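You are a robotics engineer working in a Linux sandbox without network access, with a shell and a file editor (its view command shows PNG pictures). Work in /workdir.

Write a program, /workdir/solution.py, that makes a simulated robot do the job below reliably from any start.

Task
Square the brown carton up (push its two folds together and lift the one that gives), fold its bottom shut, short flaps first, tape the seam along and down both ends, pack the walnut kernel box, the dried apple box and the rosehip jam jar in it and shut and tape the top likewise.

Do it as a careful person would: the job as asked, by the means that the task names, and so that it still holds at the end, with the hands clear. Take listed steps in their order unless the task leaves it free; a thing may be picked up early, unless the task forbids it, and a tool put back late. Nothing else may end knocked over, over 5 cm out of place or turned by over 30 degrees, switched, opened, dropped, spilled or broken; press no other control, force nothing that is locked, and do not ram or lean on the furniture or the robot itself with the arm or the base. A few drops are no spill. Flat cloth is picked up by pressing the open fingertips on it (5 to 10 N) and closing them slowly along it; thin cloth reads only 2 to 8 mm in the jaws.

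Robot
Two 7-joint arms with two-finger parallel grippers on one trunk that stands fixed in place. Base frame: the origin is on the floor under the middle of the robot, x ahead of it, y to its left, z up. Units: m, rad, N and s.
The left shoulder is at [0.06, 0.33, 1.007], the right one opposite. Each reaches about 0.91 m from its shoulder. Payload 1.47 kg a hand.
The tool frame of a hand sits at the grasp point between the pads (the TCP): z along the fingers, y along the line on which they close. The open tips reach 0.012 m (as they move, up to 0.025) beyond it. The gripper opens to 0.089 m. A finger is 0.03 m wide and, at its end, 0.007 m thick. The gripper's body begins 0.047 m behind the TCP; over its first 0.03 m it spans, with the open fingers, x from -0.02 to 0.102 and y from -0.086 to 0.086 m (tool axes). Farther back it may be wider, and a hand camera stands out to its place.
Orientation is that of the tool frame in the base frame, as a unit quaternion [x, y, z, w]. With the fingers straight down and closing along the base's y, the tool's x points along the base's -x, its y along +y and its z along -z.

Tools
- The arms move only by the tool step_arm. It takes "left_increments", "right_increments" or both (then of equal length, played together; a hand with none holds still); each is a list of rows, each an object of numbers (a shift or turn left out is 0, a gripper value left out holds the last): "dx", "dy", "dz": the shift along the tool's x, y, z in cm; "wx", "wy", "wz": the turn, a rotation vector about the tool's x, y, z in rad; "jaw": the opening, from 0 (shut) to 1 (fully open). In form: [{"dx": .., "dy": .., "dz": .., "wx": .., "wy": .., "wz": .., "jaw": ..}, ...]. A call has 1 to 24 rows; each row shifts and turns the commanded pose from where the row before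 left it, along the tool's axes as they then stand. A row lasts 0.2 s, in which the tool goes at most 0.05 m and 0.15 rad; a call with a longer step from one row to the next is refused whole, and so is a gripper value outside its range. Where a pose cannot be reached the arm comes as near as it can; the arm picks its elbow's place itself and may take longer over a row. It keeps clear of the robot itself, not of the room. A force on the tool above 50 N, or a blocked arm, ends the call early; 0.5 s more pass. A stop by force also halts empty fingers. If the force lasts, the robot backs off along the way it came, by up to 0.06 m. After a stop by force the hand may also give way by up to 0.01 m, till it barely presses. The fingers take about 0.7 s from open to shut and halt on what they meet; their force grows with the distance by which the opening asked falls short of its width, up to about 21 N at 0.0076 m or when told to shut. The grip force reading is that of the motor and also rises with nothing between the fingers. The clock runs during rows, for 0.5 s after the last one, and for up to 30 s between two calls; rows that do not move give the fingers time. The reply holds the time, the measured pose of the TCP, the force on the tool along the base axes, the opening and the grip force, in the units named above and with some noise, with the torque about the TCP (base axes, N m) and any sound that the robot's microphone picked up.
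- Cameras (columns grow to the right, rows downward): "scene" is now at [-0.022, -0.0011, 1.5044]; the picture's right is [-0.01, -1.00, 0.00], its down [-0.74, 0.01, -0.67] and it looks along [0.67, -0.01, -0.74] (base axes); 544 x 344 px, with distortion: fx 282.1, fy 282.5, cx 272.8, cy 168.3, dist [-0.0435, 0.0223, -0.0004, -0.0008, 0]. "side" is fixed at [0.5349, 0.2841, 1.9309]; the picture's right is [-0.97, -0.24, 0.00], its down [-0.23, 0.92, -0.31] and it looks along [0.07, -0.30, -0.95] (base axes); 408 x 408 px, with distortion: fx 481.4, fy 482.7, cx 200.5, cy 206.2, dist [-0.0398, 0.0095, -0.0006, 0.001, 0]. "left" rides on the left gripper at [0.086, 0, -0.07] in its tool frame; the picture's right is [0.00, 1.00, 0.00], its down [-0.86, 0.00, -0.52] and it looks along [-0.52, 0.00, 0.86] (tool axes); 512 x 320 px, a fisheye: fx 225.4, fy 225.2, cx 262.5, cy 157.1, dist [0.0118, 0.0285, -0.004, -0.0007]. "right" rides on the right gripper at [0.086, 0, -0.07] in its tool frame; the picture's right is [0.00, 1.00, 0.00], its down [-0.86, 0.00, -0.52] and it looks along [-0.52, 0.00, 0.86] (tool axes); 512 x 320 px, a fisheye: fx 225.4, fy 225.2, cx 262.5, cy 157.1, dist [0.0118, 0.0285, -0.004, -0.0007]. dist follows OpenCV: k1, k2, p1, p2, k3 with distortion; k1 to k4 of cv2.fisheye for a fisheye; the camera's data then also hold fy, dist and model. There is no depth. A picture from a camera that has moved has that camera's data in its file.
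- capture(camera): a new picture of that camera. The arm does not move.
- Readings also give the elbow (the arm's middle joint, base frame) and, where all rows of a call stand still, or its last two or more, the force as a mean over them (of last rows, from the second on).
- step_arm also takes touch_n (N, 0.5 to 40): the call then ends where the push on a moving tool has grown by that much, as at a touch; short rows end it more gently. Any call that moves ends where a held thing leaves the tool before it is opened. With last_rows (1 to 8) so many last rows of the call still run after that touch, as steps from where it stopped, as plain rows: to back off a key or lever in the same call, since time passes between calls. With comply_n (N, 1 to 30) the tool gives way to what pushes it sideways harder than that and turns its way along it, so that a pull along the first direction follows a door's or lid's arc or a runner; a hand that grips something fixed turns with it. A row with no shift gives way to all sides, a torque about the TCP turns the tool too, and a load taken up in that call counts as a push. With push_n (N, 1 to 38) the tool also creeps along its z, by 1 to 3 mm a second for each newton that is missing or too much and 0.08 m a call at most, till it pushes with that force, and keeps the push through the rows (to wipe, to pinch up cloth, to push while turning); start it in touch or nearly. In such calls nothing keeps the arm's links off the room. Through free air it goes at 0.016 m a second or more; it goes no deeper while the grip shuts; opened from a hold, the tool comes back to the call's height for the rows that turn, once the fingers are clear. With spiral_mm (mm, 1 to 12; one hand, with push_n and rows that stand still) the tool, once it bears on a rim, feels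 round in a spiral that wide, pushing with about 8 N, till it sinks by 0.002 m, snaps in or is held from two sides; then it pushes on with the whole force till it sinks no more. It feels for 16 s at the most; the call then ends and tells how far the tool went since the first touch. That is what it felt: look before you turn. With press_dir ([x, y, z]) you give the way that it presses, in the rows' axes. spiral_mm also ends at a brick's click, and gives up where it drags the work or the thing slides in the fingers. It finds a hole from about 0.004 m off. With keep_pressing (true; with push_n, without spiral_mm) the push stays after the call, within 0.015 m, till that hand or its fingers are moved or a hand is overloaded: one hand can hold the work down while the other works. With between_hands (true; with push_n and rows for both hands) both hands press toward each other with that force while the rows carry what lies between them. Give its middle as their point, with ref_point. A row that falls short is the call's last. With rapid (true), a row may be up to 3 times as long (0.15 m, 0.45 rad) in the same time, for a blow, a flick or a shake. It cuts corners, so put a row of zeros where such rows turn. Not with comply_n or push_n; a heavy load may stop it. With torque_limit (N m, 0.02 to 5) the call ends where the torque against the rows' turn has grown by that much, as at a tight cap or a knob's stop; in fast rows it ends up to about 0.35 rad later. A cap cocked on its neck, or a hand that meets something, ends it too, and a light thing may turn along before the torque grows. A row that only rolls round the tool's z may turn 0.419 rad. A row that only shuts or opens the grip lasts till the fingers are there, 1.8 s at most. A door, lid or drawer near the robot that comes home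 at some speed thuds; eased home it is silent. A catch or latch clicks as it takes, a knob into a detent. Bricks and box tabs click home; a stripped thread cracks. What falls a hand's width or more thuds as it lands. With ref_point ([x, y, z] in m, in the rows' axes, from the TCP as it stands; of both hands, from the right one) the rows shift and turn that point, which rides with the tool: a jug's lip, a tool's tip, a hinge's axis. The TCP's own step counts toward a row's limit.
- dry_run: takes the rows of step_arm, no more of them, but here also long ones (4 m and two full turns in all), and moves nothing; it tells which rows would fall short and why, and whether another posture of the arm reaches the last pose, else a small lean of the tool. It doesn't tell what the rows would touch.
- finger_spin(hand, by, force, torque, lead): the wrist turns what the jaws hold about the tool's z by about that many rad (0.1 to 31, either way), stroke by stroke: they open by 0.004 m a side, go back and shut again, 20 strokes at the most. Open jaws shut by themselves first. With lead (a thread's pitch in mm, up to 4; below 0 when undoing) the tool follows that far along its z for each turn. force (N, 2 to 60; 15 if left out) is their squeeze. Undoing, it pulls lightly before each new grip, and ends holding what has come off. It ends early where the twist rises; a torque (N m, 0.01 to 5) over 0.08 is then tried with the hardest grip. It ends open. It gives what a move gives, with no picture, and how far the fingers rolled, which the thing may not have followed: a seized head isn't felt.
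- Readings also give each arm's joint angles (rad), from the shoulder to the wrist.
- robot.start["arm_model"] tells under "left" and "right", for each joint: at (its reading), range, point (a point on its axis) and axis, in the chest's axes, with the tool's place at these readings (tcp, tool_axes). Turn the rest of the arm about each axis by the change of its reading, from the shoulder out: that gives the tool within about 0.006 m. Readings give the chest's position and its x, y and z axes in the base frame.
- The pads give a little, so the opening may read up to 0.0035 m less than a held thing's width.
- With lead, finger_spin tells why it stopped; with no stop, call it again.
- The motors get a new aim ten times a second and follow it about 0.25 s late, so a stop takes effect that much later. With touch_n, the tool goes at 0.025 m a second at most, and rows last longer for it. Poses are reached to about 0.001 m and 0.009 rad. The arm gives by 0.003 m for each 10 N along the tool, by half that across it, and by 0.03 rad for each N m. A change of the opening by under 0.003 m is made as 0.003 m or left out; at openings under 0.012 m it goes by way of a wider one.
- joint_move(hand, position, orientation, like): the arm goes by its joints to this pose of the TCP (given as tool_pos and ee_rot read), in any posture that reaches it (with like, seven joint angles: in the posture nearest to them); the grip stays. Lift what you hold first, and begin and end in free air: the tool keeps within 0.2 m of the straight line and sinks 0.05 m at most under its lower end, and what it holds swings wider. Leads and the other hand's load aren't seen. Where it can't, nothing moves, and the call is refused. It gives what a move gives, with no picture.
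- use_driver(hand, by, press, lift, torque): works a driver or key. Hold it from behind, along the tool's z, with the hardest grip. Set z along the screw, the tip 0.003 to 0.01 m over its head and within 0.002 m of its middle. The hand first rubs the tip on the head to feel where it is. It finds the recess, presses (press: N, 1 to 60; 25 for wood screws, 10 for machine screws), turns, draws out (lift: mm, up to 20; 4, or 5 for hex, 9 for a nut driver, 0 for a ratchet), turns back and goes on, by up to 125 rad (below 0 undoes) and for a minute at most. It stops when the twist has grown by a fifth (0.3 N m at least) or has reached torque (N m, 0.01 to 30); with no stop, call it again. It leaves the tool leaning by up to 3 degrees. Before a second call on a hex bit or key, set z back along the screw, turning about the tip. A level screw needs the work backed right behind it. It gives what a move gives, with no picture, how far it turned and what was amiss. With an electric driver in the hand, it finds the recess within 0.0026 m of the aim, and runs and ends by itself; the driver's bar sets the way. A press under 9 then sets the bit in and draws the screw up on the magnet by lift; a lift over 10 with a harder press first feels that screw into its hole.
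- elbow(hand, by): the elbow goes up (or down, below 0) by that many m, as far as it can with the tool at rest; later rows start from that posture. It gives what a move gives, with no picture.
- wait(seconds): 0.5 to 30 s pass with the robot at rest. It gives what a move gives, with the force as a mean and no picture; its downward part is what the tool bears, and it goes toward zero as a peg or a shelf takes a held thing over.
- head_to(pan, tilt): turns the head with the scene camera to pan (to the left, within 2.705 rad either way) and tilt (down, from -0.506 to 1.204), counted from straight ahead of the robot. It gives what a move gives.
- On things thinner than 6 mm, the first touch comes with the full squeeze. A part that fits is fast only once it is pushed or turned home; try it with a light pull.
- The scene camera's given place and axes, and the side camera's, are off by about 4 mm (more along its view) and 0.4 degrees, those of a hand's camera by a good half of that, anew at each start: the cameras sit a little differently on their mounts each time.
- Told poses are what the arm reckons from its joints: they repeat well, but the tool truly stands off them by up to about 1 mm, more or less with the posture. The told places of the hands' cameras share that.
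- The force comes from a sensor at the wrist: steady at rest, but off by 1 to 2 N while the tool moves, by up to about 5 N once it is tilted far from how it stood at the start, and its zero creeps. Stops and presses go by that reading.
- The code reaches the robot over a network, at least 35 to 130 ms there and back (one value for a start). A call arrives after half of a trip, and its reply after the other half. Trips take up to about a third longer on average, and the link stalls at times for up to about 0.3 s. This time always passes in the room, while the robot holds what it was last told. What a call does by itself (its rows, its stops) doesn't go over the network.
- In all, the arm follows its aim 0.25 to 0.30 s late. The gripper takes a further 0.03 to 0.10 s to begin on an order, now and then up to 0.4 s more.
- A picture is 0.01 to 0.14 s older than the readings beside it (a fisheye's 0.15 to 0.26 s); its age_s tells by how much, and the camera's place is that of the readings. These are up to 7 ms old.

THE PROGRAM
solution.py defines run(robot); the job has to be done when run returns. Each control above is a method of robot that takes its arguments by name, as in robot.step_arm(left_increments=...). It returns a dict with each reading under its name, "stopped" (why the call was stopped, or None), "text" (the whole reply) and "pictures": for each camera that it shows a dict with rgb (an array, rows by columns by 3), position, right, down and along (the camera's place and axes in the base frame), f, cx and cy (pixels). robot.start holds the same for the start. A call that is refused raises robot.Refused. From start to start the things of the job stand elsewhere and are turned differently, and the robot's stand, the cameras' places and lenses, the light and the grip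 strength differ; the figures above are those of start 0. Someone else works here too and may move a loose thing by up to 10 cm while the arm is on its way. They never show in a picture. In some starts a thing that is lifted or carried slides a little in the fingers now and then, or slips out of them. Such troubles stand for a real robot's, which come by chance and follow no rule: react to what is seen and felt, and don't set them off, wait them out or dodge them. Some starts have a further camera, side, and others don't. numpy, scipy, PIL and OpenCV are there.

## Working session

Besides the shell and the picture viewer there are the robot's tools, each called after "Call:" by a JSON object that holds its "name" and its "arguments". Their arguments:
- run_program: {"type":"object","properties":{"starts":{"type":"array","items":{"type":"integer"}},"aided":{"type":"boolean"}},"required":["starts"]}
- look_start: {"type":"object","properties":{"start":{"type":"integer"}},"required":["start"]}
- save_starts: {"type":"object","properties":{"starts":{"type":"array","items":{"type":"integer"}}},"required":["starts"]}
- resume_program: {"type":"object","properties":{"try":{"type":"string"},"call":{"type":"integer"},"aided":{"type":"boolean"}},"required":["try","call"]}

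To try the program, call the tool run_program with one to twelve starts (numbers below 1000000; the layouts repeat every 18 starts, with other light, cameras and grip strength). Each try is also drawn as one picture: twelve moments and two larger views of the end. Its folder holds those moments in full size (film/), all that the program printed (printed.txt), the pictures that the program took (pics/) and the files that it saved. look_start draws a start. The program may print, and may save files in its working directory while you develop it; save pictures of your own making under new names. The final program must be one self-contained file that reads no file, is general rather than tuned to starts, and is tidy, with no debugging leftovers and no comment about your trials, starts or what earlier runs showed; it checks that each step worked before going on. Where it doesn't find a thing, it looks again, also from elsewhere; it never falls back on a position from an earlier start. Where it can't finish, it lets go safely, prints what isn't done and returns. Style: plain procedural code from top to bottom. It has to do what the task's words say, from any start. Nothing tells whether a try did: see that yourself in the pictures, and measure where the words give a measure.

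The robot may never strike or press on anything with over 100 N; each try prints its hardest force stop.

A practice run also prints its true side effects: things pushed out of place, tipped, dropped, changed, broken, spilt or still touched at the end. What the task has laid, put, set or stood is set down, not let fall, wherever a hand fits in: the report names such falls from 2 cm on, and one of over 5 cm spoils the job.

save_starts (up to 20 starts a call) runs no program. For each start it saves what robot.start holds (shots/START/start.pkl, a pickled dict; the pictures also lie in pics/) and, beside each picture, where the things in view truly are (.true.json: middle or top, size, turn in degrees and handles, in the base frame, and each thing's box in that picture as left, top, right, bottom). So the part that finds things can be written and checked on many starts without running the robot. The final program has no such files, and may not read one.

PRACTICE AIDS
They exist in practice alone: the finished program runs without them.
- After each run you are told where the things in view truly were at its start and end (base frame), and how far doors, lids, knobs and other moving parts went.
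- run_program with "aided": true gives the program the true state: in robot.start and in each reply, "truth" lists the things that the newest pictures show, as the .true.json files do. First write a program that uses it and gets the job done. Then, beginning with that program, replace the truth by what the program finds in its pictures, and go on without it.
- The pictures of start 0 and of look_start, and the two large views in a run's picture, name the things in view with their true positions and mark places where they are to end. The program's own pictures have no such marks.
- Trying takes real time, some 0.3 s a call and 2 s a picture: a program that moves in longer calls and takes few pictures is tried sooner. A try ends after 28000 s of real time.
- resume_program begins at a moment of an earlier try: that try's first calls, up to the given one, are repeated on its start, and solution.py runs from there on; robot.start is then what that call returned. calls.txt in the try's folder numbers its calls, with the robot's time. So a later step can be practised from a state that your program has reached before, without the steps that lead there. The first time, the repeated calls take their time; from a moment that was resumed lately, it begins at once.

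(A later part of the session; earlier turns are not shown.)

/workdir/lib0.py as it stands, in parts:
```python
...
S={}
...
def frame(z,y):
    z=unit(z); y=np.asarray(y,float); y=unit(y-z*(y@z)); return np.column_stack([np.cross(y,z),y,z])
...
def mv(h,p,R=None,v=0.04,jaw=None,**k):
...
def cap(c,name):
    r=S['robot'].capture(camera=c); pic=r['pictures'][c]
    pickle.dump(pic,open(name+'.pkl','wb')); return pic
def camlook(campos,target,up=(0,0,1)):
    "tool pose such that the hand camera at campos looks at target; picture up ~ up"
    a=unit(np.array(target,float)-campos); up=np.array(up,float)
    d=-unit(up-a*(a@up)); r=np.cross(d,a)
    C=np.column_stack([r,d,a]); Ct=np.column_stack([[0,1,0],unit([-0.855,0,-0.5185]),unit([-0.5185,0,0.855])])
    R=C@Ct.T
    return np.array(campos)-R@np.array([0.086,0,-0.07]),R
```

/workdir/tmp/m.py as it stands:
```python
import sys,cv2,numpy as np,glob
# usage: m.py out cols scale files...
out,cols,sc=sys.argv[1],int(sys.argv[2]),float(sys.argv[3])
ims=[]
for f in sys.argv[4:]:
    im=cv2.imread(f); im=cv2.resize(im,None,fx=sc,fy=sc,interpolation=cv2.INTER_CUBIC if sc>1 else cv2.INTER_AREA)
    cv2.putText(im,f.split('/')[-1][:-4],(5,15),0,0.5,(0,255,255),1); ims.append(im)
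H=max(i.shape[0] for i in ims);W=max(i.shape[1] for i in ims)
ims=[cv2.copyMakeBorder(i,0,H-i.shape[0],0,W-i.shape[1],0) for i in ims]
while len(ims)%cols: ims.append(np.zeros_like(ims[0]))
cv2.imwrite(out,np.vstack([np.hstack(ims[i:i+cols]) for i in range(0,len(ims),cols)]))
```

View /workdir/tmp/a.png

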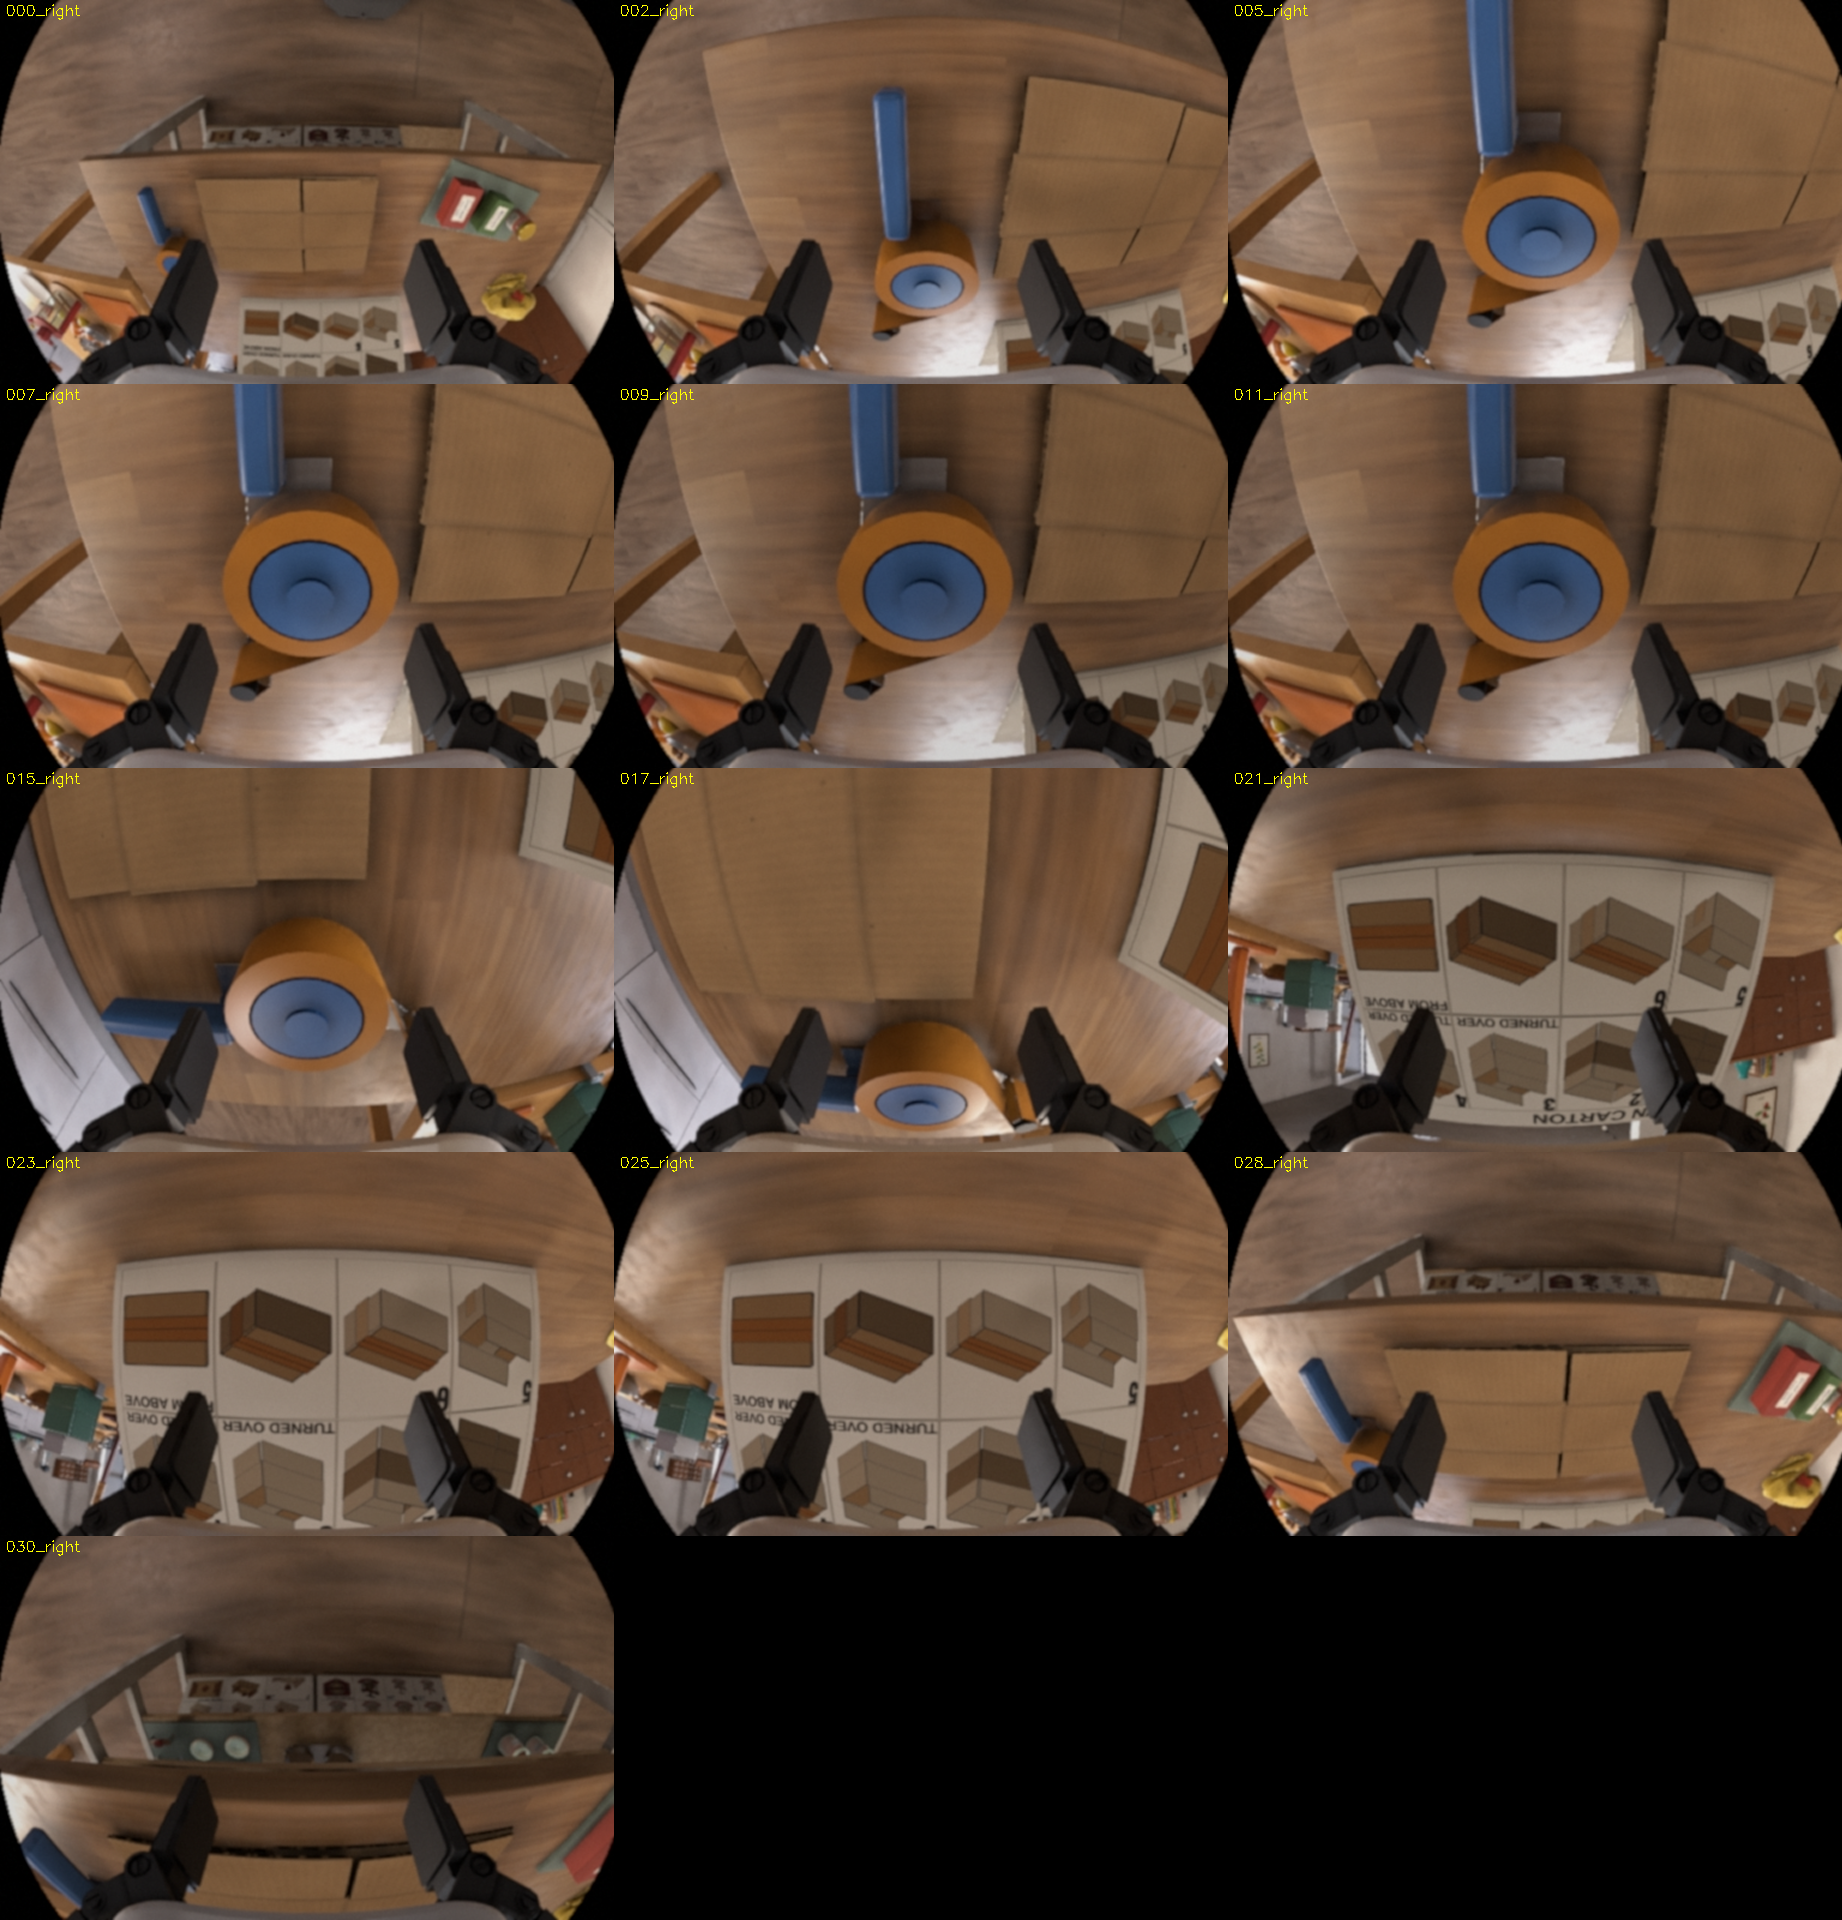

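View /workdir/runs/002_start0/film.png

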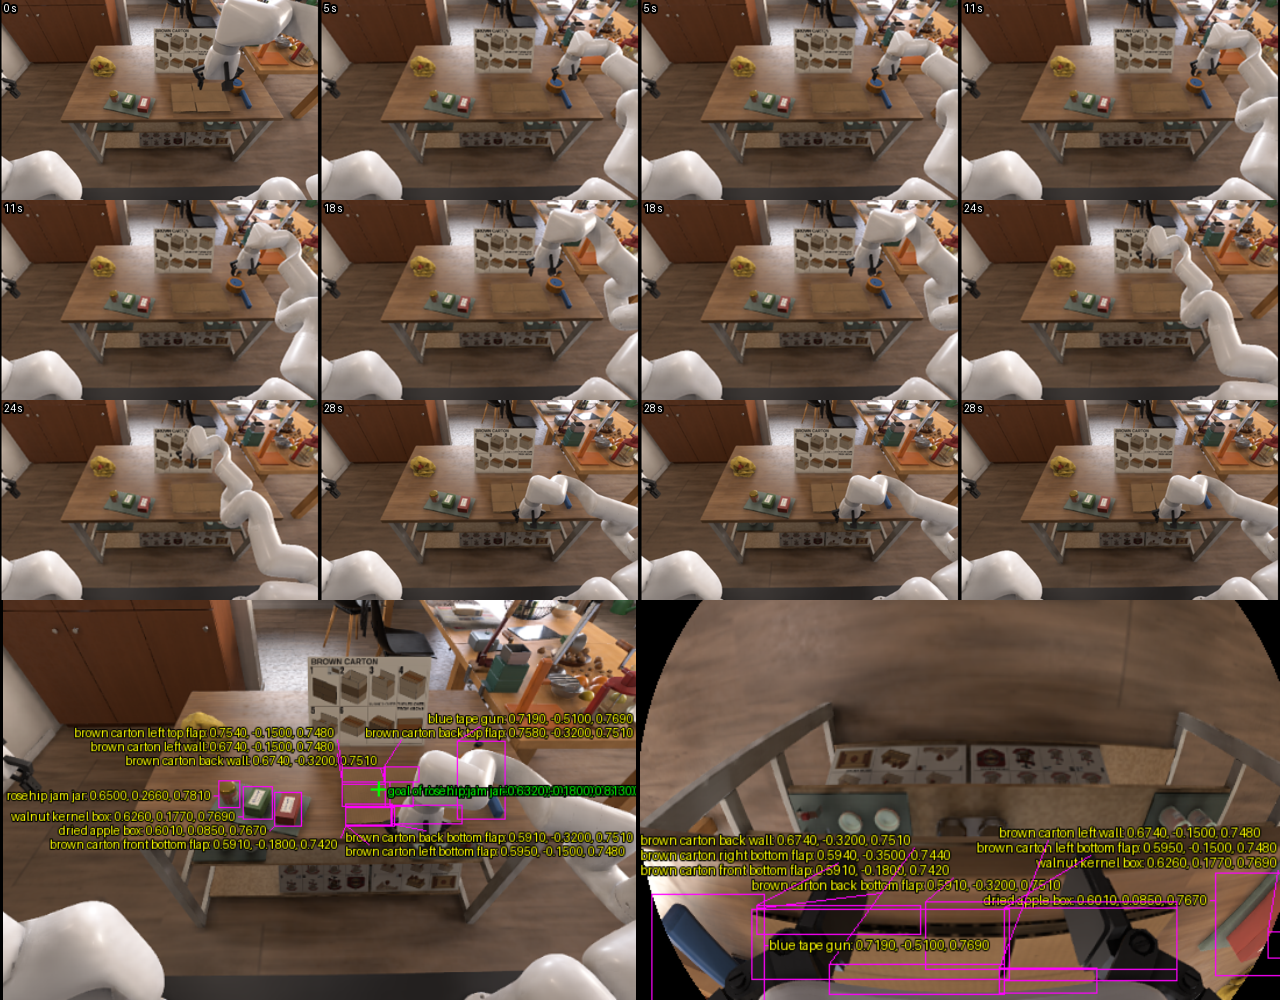

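```bash
cd /workdir; python3 -c "
import cv2
print(cv2.imread('runs/002_start0/film/03_11s.png').shape)
im=cv2.imread('runs/002_start0/pics/021_right.png')[::-1,::-1]
cv2.imwrite('tmp/a.png',cv2.resize(im,None,fx=3,fy=3,interpolation=cv2.INTER_CUBIC))
import pickle
ims=[]
for i in range(18):
    s=pickle.load(open(f'shots/{i}/start.pkl','rb'))
    ims.append(s['pictures']['side']['rgb'][...,::-1]); print(s['pictures']['side']['position'],s['pictures']['side']['f'],s['pictures']['side']['along'])
import numpy as np
cv2.imwrite('tmp/b.png',np.vstack([np.hstack(ims[i:i+5]) for i in range(0,15,5)]))
"
```

```text
(400, 640, 3)
[0.5349 0.2841 1.9309] 481.4 [ 0.0745 -0.3041 -0.9497]
[ 0.3986 -0.0997  1.9356] 525.8 [ 0.2846 -0.0555 -0.957 ]
[0.4828 0.3093 1.7223] 378.6 [ 0.1291 -0.3384 -0.9321]
[ 0.1704 -0.1332  2.2123] 525.8 [ 0.3325  0.0171 -0.9429]
[ 0.4329 -0.1816  1.7604] 420.4 [ 0.2554  0.0757 -0.9639]
[0.2817 0.0974 2.062 ] 525.8 [ 0.3425 -0.1145 -0.9325]
[0.3424 0.1431 1.8985] 525.8 [ 0.3304 -0.1878 -0.925 ]
[ 0.4363 -0.0215  1.9225] 524.9 [ 0.2327 -0.0545 -0.971 ]
[0.4418 0.1572 1.9456] 498.1 [ 0.1669 -0.3038 -0.938 ]
[0.4942 0.1077 1.9771] 518.4 [ 0.2072 -0.1855 -0.9605]
[ 0.4542 -0.3491  1.6964] 431.9 [ 0.2532  0.203  -0.9459]
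[0.5144 0.0369 1.9436] 469.2 [ 0.1063 -0.1209 -0.987 ]
[ 0.4985 -0.1554  1.7909] 421.5 [ 0.171  -0.0114 -0.9852]
[0.4245 0.2041 1.9123] 491.2 [ 0.2685 -0.2556 -0.9287]
[0.3416 0.4354 1.8617] 525.8 [ 0.2392 -0.4571 -0.8567]
[ 0.4293 -0.0682  1.7144] 403.5 [ 0.2456 -0.0365 -0.9687]
[0.5492 0.3889 1.9048] 467.8 [ 0.0936 -0.3975 -0.9128]
[0.5371 0.3693 1.9041] 493.9 [ 0.1284 -0.4014 -0.9068]
```

View /workdir/tmp/b.png

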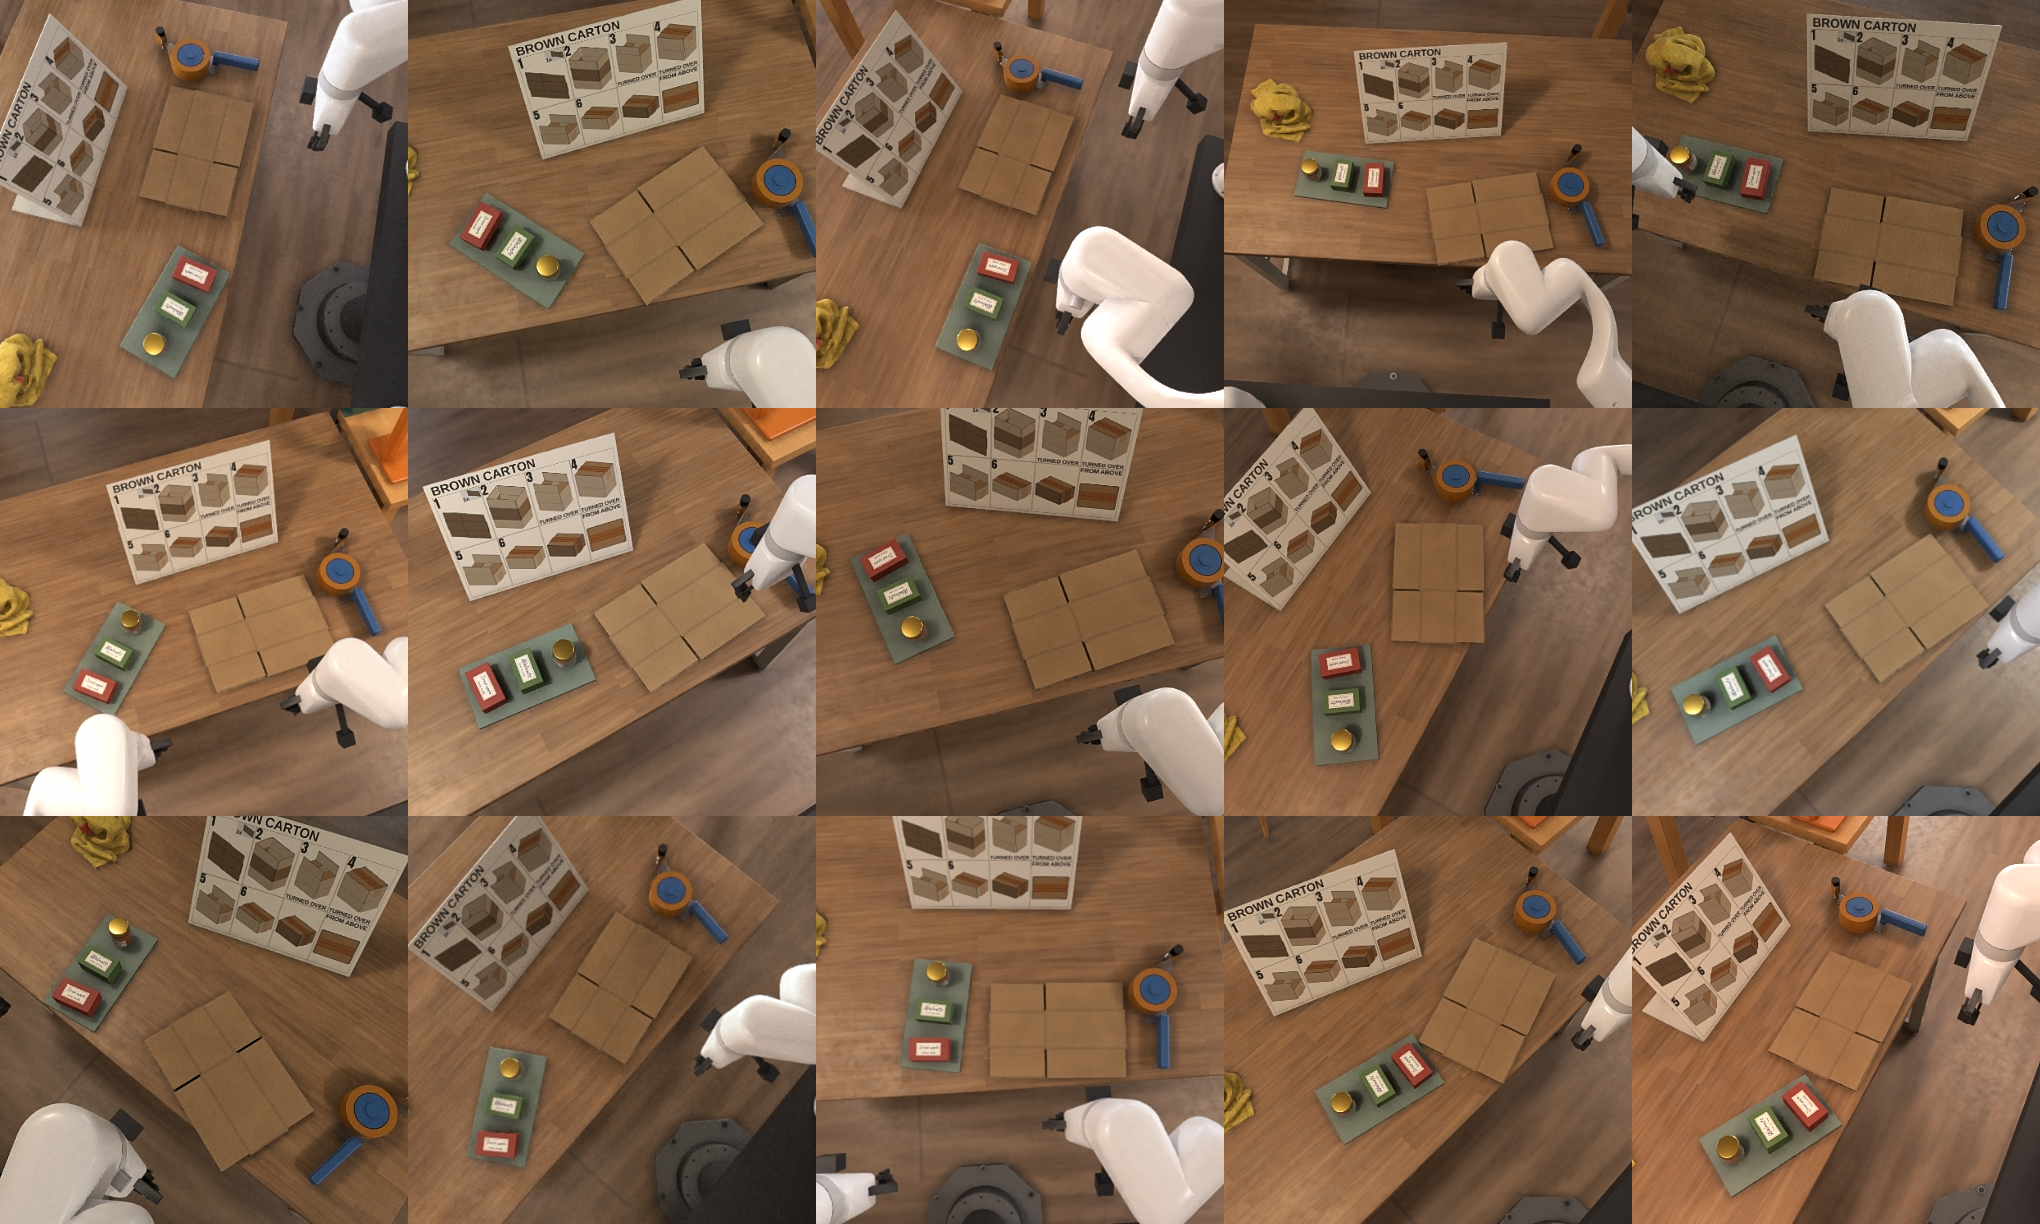

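```bash
cd /workdir
cat > kin.py <<'E'
import numpy as np, pickle, cv2
from scipy.spatial.transform import Rotation as Rot
from scipy.optimize import least_squares
np.set_printoptions(precision=4,suppress=True,linewidth=160)
def project(pic,P):
    P=np.atleast_2d(P)-pic['position']
    x,y,z=P@pic['right'],P@pic['down'],P@pic['along']
    k=pic['dist']
    if pic['model']=='fisheye':
        r=np.hypot(x,y)+1e-12; t=np.arctan2(r,z); t2=t*t
        s=t*(1+t2*(k[0]+t2*(k[1]+t2*(k[2]+t2*k[3]))))/r
        u,v=x*s,y*s
    else:
        a,b=x/z,y/z; r2=a*a+b*b; s=1+r2*(k[0]+r2*(k[1]+r2*k[4]))
        u=a*s+2*k[2]*a*b+k[3]*(r2+2*a*a); v=b*s+k[2]*(r2+2*b*b)+2*k[3]*a*b
    return np.column_stack([pic['cx']+pic['f']*u,pic['cy']+pic['fy']*v])
def rays(pic,uv):
    uv=np.atleast_2d(np.array(uv,float)); u=(uv[:,0]-pic['cx'])/pic['f']; v=(uv[:,1]-pic['cy'])/pic['fy']; k=pic['dist']
    if pic['model']=='fisheye':
        rd=np.hypot(u,v)+1e-12; t=rd.copy()
        for _ in range(12):
            t2=t*t; t=rd/(1+t2*(k[0]+t2*(k[1]+t2*(k[2]+t2*k[3]))))
        d=np.column_stack([u/rd*np.sin(t),v/rd*np.sin(t),np.cos(t)])
    else:
        K=np.eye(3); n=cv2.undistortPoints(np.column_stack([u,v])[:,None],K,np.array(k))[:,0]
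        d=np.column_stack([n,np.ones(len(n))]); d/=np.linalg.norm(d,axis=1)[:,None]
    return d@np.array([pic['right'],pic['down'],pic['along']])
def onz(pic,uv,z):
    d=rays(pic,uv); return pic['position']+d*((z-pic['position'][2])/d[:,2])[:,None]
def tri(obs):
    A=np.zeros((3,3));b=np.zeros(3)
    for pic,uv in obs:
        d=rays(pic,uv)[0]; M=np.eye(3)-np.outer(d,d); A+=M; b+=M@pic['position']
    p=np.linalg.solve(A,b); return p,[float(np.round(np.linalg.norm(project(pic,p)[0]-uv),1)) for pic,uv in obs]
def loadpic(path):
    import json
    path=path.replace('.png','')
    d=json.load(open(path+'.json'))
    d={k:(np.array(v) if isinstance(v,list) else v) for k,v in d.items()}
    d['rgb']=cv2.imread(path+'.png')[...,::-1].copy(); return d
def ortho(pic,o,ex,ey,xr,yr,res=0.0005,grid=0.02):
    xs=np.arange(xr[0],xr[1],res); ys=np.arange(yr[1],yr[0],-res)
    X,Y=np.meshgrid(xs,ys); P=np.array(o)+X[...,None]*np.array(ex)+Y[...,None]*np.array(ey)
    uv=project(pic,P.reshape(-1,3)).reshape(*X.shape,2).astype(np.float32)
    im=cv2.remap(pic['rgb'],uv[...,0],uv[...,1],cv2.INTER_CUBIC)[...,::-1].copy()
    if grid:
        for gx in np.arange(np.ceil(xr[0]/grid)*grid,xr[1],grid):
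            c=int(round((gx-xr[0])/res)); cv2.putText(im,'%.0f'%(gx*1000),(c-10,12),0,0.35,(0,255,255),1)
            for gy in np.arange(np.ceil(yr[0]/grid)*grid,yr[1],grid):
                r=int(round((yr[1]-gy)/res)); cv2.circle(im,(c,r),1,(0,255,0),-1)
                cv2.putText(im,'%.0f'%(gy*1000),(0,r+3),0,0.35,(0,255,255),1)
    return im
E
python3 -c "
from kin import *
L=lambda n:loadpic('runs/002_start0/pics/'+n)
ims=[ortho(L(n),[0,0,z],[1,0,0],[0,1,0],(0.55,0.9),(-0.6,-0.42)) for n,z in [('002_right',0.785),('007_right',0.795),('015_right',0.795),('000_side',0.79)]]
cv2.imwrite('tmp/a.png',np.vstack([np.hstack(ims[:2]),np.hstack(ims[2:])]))
"
```

```text
(no output)
```

View /workdir/tmp/a.png

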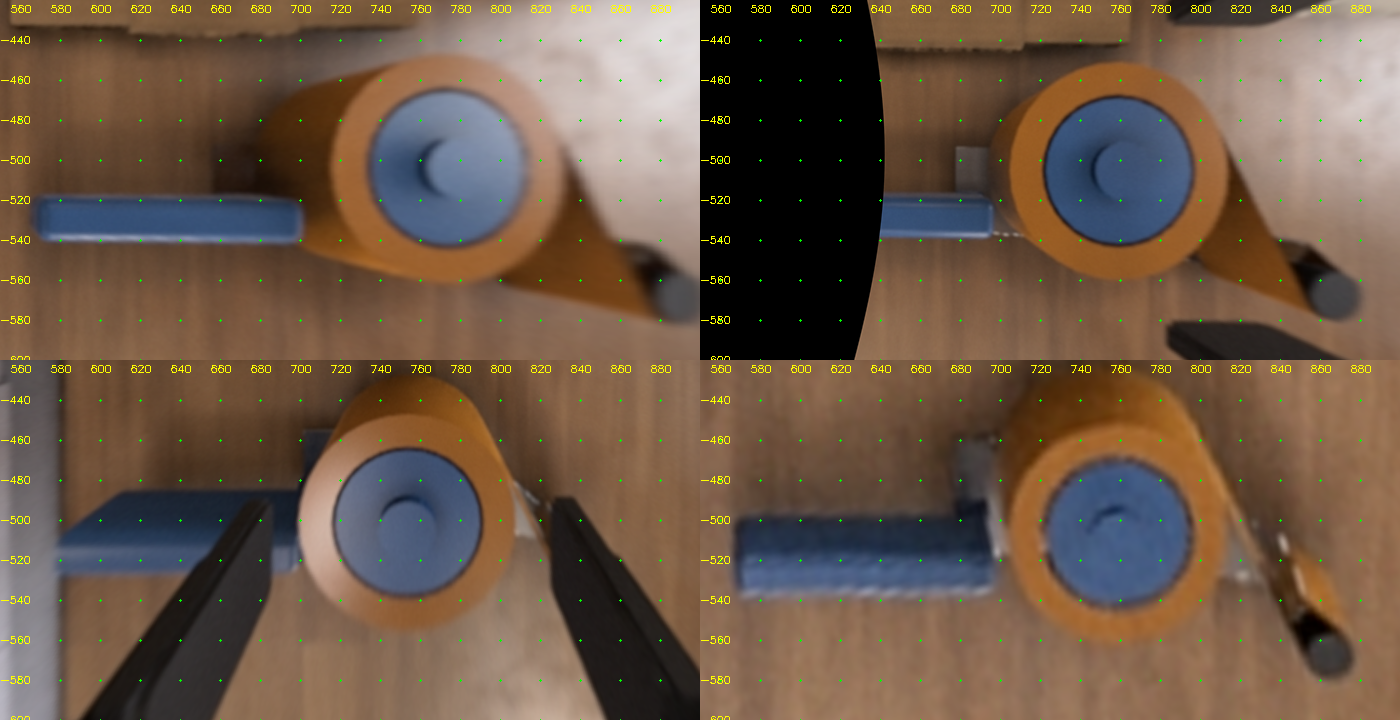

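```bash
cd /workdir; cat lib0.py > solution.py; cat >> solution.py <<'E'
def jaw(h,v,n=4):
    r=S['robot'].step_arm(**{h+'_increments':[{'jaw':v}]+[{}]*n}); S['r']=r; print('jaw',r[h+'_width'],r[h+'_grip_force']); return r
def gunT(r):
    for t in r.get('truth',[]):
        if 'gun' in t['name']: print(t)
def run(robot):
    S['robot']=robot; S['r']=robot.start
    D=frame([0,0,-1],[0,1,0])
    mv('right',[0.665,-0.529,0.9],D,jaw=0.6)
    cap('right','g1')
    mv('right',[0.665,-0.529,0.772],D)
    jaw('right',0)
    cap('right','g2')
    mv('right',[0.665,-0.529,0.9],D,v=0.02)
    r=robot.wait(seconds=1); print(r['right_wrist_force'],r['right_wrist_torque']); gunT(r)
    cap('right','g3')
    mv('right',[0.45,-0.2,1.05],D)
    mv('right',[0.45,-0.2,1.05],frame([0,0,-1],[-1,0,0]))
    r=robot.wait(seconds=1); print(r['right_wrist_force'],r['right_wrist_torque']); gunT(r)
    cap('scene','g4'); cap('side','g4s')
    # roller now near (0.483,-0.003,1.05)
    c=np.array([0.475,-0.02,1.05])
    for i,off in enumerate([(0,0.03,0.15),(0,0.13,0.07),(0.0,0.14,0.0),(0.09,0.10,0.0),(0.12,0.04,0.02),(-0.07,0.11,0.03)]):
        p,R=camlook(c+np.array(off)*1.15,c,up=(0,-1,0.01) if i==0 else (0,0,1))
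        try:
            mv('left',p+np.array([0,0.1,0.0]),R)
            mv('left',p,R)
            cap('left','l%d'%i)
            mv('left',p+np.array([0,0.1,0.0]),R)
        except robot.Refused as e: print(e)
E
```

```text
(no output)
```

Call:
{"name": "run_program", "arguments": {"starts": [0], "aided": true}}

```text
start 0: the program ran to its end; ended at 40 s after 37 calls; force stops 0; side effects: parcel gun is still touched; picture: runs/003_start0/film.png
truly, at the start (base frame, m): brown carton middle [0.674, -0.18, 0.742], turned -90.0 degrees; walnut kernel box middle [0.626, 0.177, 0.769], turned -15.0 degrees; brown carton inside top [0.632, -0.18, 0.813], turned -90.0 degrees; dried apple box middle [0.601, 0.085, 0.767], turned -10.0 degrees; rosehip jam jar middle [0.65, 0.266, 0.781], turned -5.0 degrees; brown carton left bottom flap middle [0.595, -0.15, 0.748], turned to 0.0 degrees (shut 90.0, open 0.0); brown carton front bottom flap middle [0.591, -0.18, 0.742], turned to 0.0 degrees (shut 90.0, open 0.0); brown carton back bottom flap middle [0.591, -0.32, 0.751], turned to 0.0 degrees (shut 90.0, open 0.0); brown carton left wall middle [0.674, -0.15, 0.748], turned to 2.0 degrees (shut 90.0, open 0.0); brown carton back wall middle [0.674, -0.32, 0.751], turned to 178.0 degrees (shut 90.0, open 0.0)
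truly, at the end (base frame, m): brown carton middle [0.674, -0.18, 0.742], turned -90.0 degrees; walnut kernel box middle [0.626, 0.177, 0.769], turned -15.0 degrees; brown carton inside top [0.632, -0.18, 0.813], turned -90.0 degrees; dried apple box middle [0.601, 0.085, 0.767], turned -10.0 degrees; rosehip jam jar middle [0.65, 0.266, 0.781], turned -5.0 degrees; blue tape gun middle [0.447, -0.138, 1.043], turned 77.0 degrees; brown carton left bottom flap middle [0.595, -0.15, 0.748], turned to 0.0 degrees (shut 90.0, open 0.0); brown carton front bottom flap middle [0.591, -0.18, 0.742], turned to 0.0 degrees (shut 90.0, open 0.0); brown carton back bottom flap middle [0.591, -0.32, 0.751], turned to 0.0 degrees (shut 90.0, open 0.0); brown carton left wall middle [0.674, -0.15, 0.748], turned to 2.0 degrees (shut 90.0, open 0.0); brown carton back wall middle [0.674, -0.32, 0.751], turned to 178.0 degrees (shut 90.0, open 0.0); produce board middle [0.625, 0.174, 0.744], turned -15.0 degrees; brown carton left top flap middle [0.754, -0.15, 0.748], turned to 0.0 degrees (shut 90.0, open 0.0); brown carton front top flap middle [0.758, -0.18, 0.742], turned to 0.0 degrees (shut 90.0, open 0.0); brown carton back top flap middle [0.758, -0.32, 0.751], turned to 0.0 degrees (shut 90.0, open 0.0)
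truly, parts that move: brown carton left bottom flap turns from 90 (shut) to 0 (open) degrees: 0 at the start, 0 to 0 on the way, 0 at the end; brown carton front bottom flap turns from 90 (shut) to 0 (open) degrees: 0 at the start, 0 to 0 on the way, 0 at the end; brown carton back bottom flap turns from 90 (shut) to 0 (open) degrees: 0 at the start, 0 to 0 on the way, 0 at the end; brown carton left wall turns from 90 (shut) to 0 (open) degrees: 2 at the start, 2 to 2 on the way, 2 at the end; brown carton back wall turns from 90 (shut) to 0 (open) degrees: 178 at the start, 178 to 178 on the way, 178 at the end; brown carton back top flap turns from 90 (shut) to 0 (open) degrees: 0 at the start, 0 to 0 on the way, 0 at the end; brown carton front top flap turns from 90 (shut) to 0 (open) degrees: 0 at the start, 0 to 0 on the way, 0 at the end; brown carton left top flap turns from 90 (shut) to 0 (open) degrees: 0 at the start, 0 to 0 on the way, 0 at the end
right at [ 0.6653 -0.5283  0.8994] err [ 0.0003  0.0007 -0.0006] F [0.0, 0.1, -0.1] t 3.0
right at [ 0.6654 -0.5292  0.7729] err [ 0.0004 -0.0002  0.0009] F [0.6, -0.2, 0.6] t 4.7
jaw 0.022 20.8
right at [ 0.6645 -0.5283  0.8993] err [-0.0005  0.0007 -0.0007] F [0.0, -0.2, -4.2] t 8.9
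[-0.2, -0.6, -4.2] [0.0, 0.29, 0.0]
{'name': 'blue tape gun', 'centre': [0.719, -0.512, 0.894], 'size': [0.307, 0.125, 0.058], 'yaw': 0.0, 'tilt': 1, 'foot_top_z': [0.862, 0.927], 'handles': [[0.626, -0.529, 0.896]]}
right at [ 0.449  -0.2001  1.0482] err [-0.001  -0.0001 -0.0018] F [0.1, -0.1, -4.1] t 13.6
right at [ 0.4517 -0.1962  1.0472] err [ 0.0017  0.0038 -0.0028] F [-0.5, 16.8, -8.5] t 16.5
[0.0, 17.9, -7.1] [0.29, -0.01, -0.24]
{'name': 'blue tape gun', 'centre': [0.447, -0.138, 1.044], 'size': [0.307, 0.125, 0.058], 'yaw': 77.0, 'tilt': 1, 'foot_top_z': [1.014, 1.074], 'handles': [[0.443, -0.233, 1.044]]}
left at [0.4702 0.3269 1.0719] err [-0.0048  0.1964 -0.0409] F [0.2, 0.5, -0.6] t 23.3
left at [0.4705 0.3245 1.0729] err [-0.0045  0.294  -0.0399] F [0.2, 0.8, -0.3] t 24.9
left at [0.4705 0.3246 1.0728] err [-0.0045  0.1941 -0.04  ] F [0.3, 0.7, -0.2] t 25.9
left at [0.4705 0.3246 1.0728] err [-0.0045  0.1694  0.0246] F [0.3, 0.8, -0.2] t 26.8
left at [0.4705 0.3246 1.0728] err [-0.0045  0.2694  0.0246] F [0.3, 0.7, -0.3] t 27.6
left at [0.4705 0.3246 1.0728] err [-0.0045  0.1694  0.0246] F [0.1, 0.6, -0.1] t 28.6
left at [0.4705 0.3246 1.0728] err [-0.0045  0.188   0.06  ] F [0.1, 0.8, -0.3] t 29.5
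left at [0.4705 0.3246 1.0728] err [-0.0045  0.288   0.06  ] F [0.2, 0.6, -0.2] t 30.3
left at [0.4705 0.3246 1.0728] err [-0.0045  0.188   0.06  ] F [0.2, 0.9, -0.3] t 31.3
left at [0.4705 0.3246 1.0728] err [-0.0381  0.2072  0.06  ] F [0.2, 0.7, -0.4] t 32.2
left at [0.4705 0.3246 1.0728] err [-0.0381  0.3072  0.06  ] F [0.3, 0.8, -0.3] t 33.0
left at [0.4705 0.3246 1.0728] err [-0.0381  0.2072  0.06  ] F [0.3, 0.8, -0.4] t 34.0
left at [0.4705 0.3246 1.0728] err [-0.0501  0.2294  0.0529] F [0.2, 0.8, -0.3] t 34.9
left at [0.4705 0.3246 1.0728] err [-0.0501  0.3294  0.0529] F [0.3, 0.8, -0.2] t 35.7
left at [0.4705 0.3246 1.0728] err [-0.0501  0.2294  0.0529] F [0.3, 1.0, -0.2] t 36.7
left at [0.4705 0.3246 1.0728] err [0.0258 0.1969 0.048 ] F [0.3, 0.8, -0.3] t 37.5
left at [0.4705 0.3246 1.0728] err [0.0258 0.2969 0.048 ] F [0.3, 0.9, -0.3] t 38.4
left at [0.4705 0.3246 1.0728] err [0.0258 0.1969 0.048 ] F [0.3, 0.8, -0.3] t 39.4
```

```bash
cd /workdir; ls runs/003_start0/pics/*.png; python3 tmp/m.py tmp/a.png 3 1.2 $(ls runs/003_start0/pics/*.png | sed -n '5,10p')
```

```text
runs/003_start0/pics/000_left.png
runs/003_start0/pics/000_right.png
runs/003_start0/pics/000_scene.png
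runs/003_start0/pics/000_side.png
runs/003_start0/pics/002_right.png
runs/003_start0/pics/006_right.png
runs/003_start0/pics/009_right.png
runs/003_start0/pics/014_scene.png
runs/003_start0/pics/015_side.png
runs/003_start0/pics/019_left.png
runs/003_start0/pics/023_left.png
runs/003_start0/pics/028_left.png
runs/003_start0/pics/032_left.png
runs/003_start0/pics/037_left.png
runs/003_start0/pics/041_left.png
```

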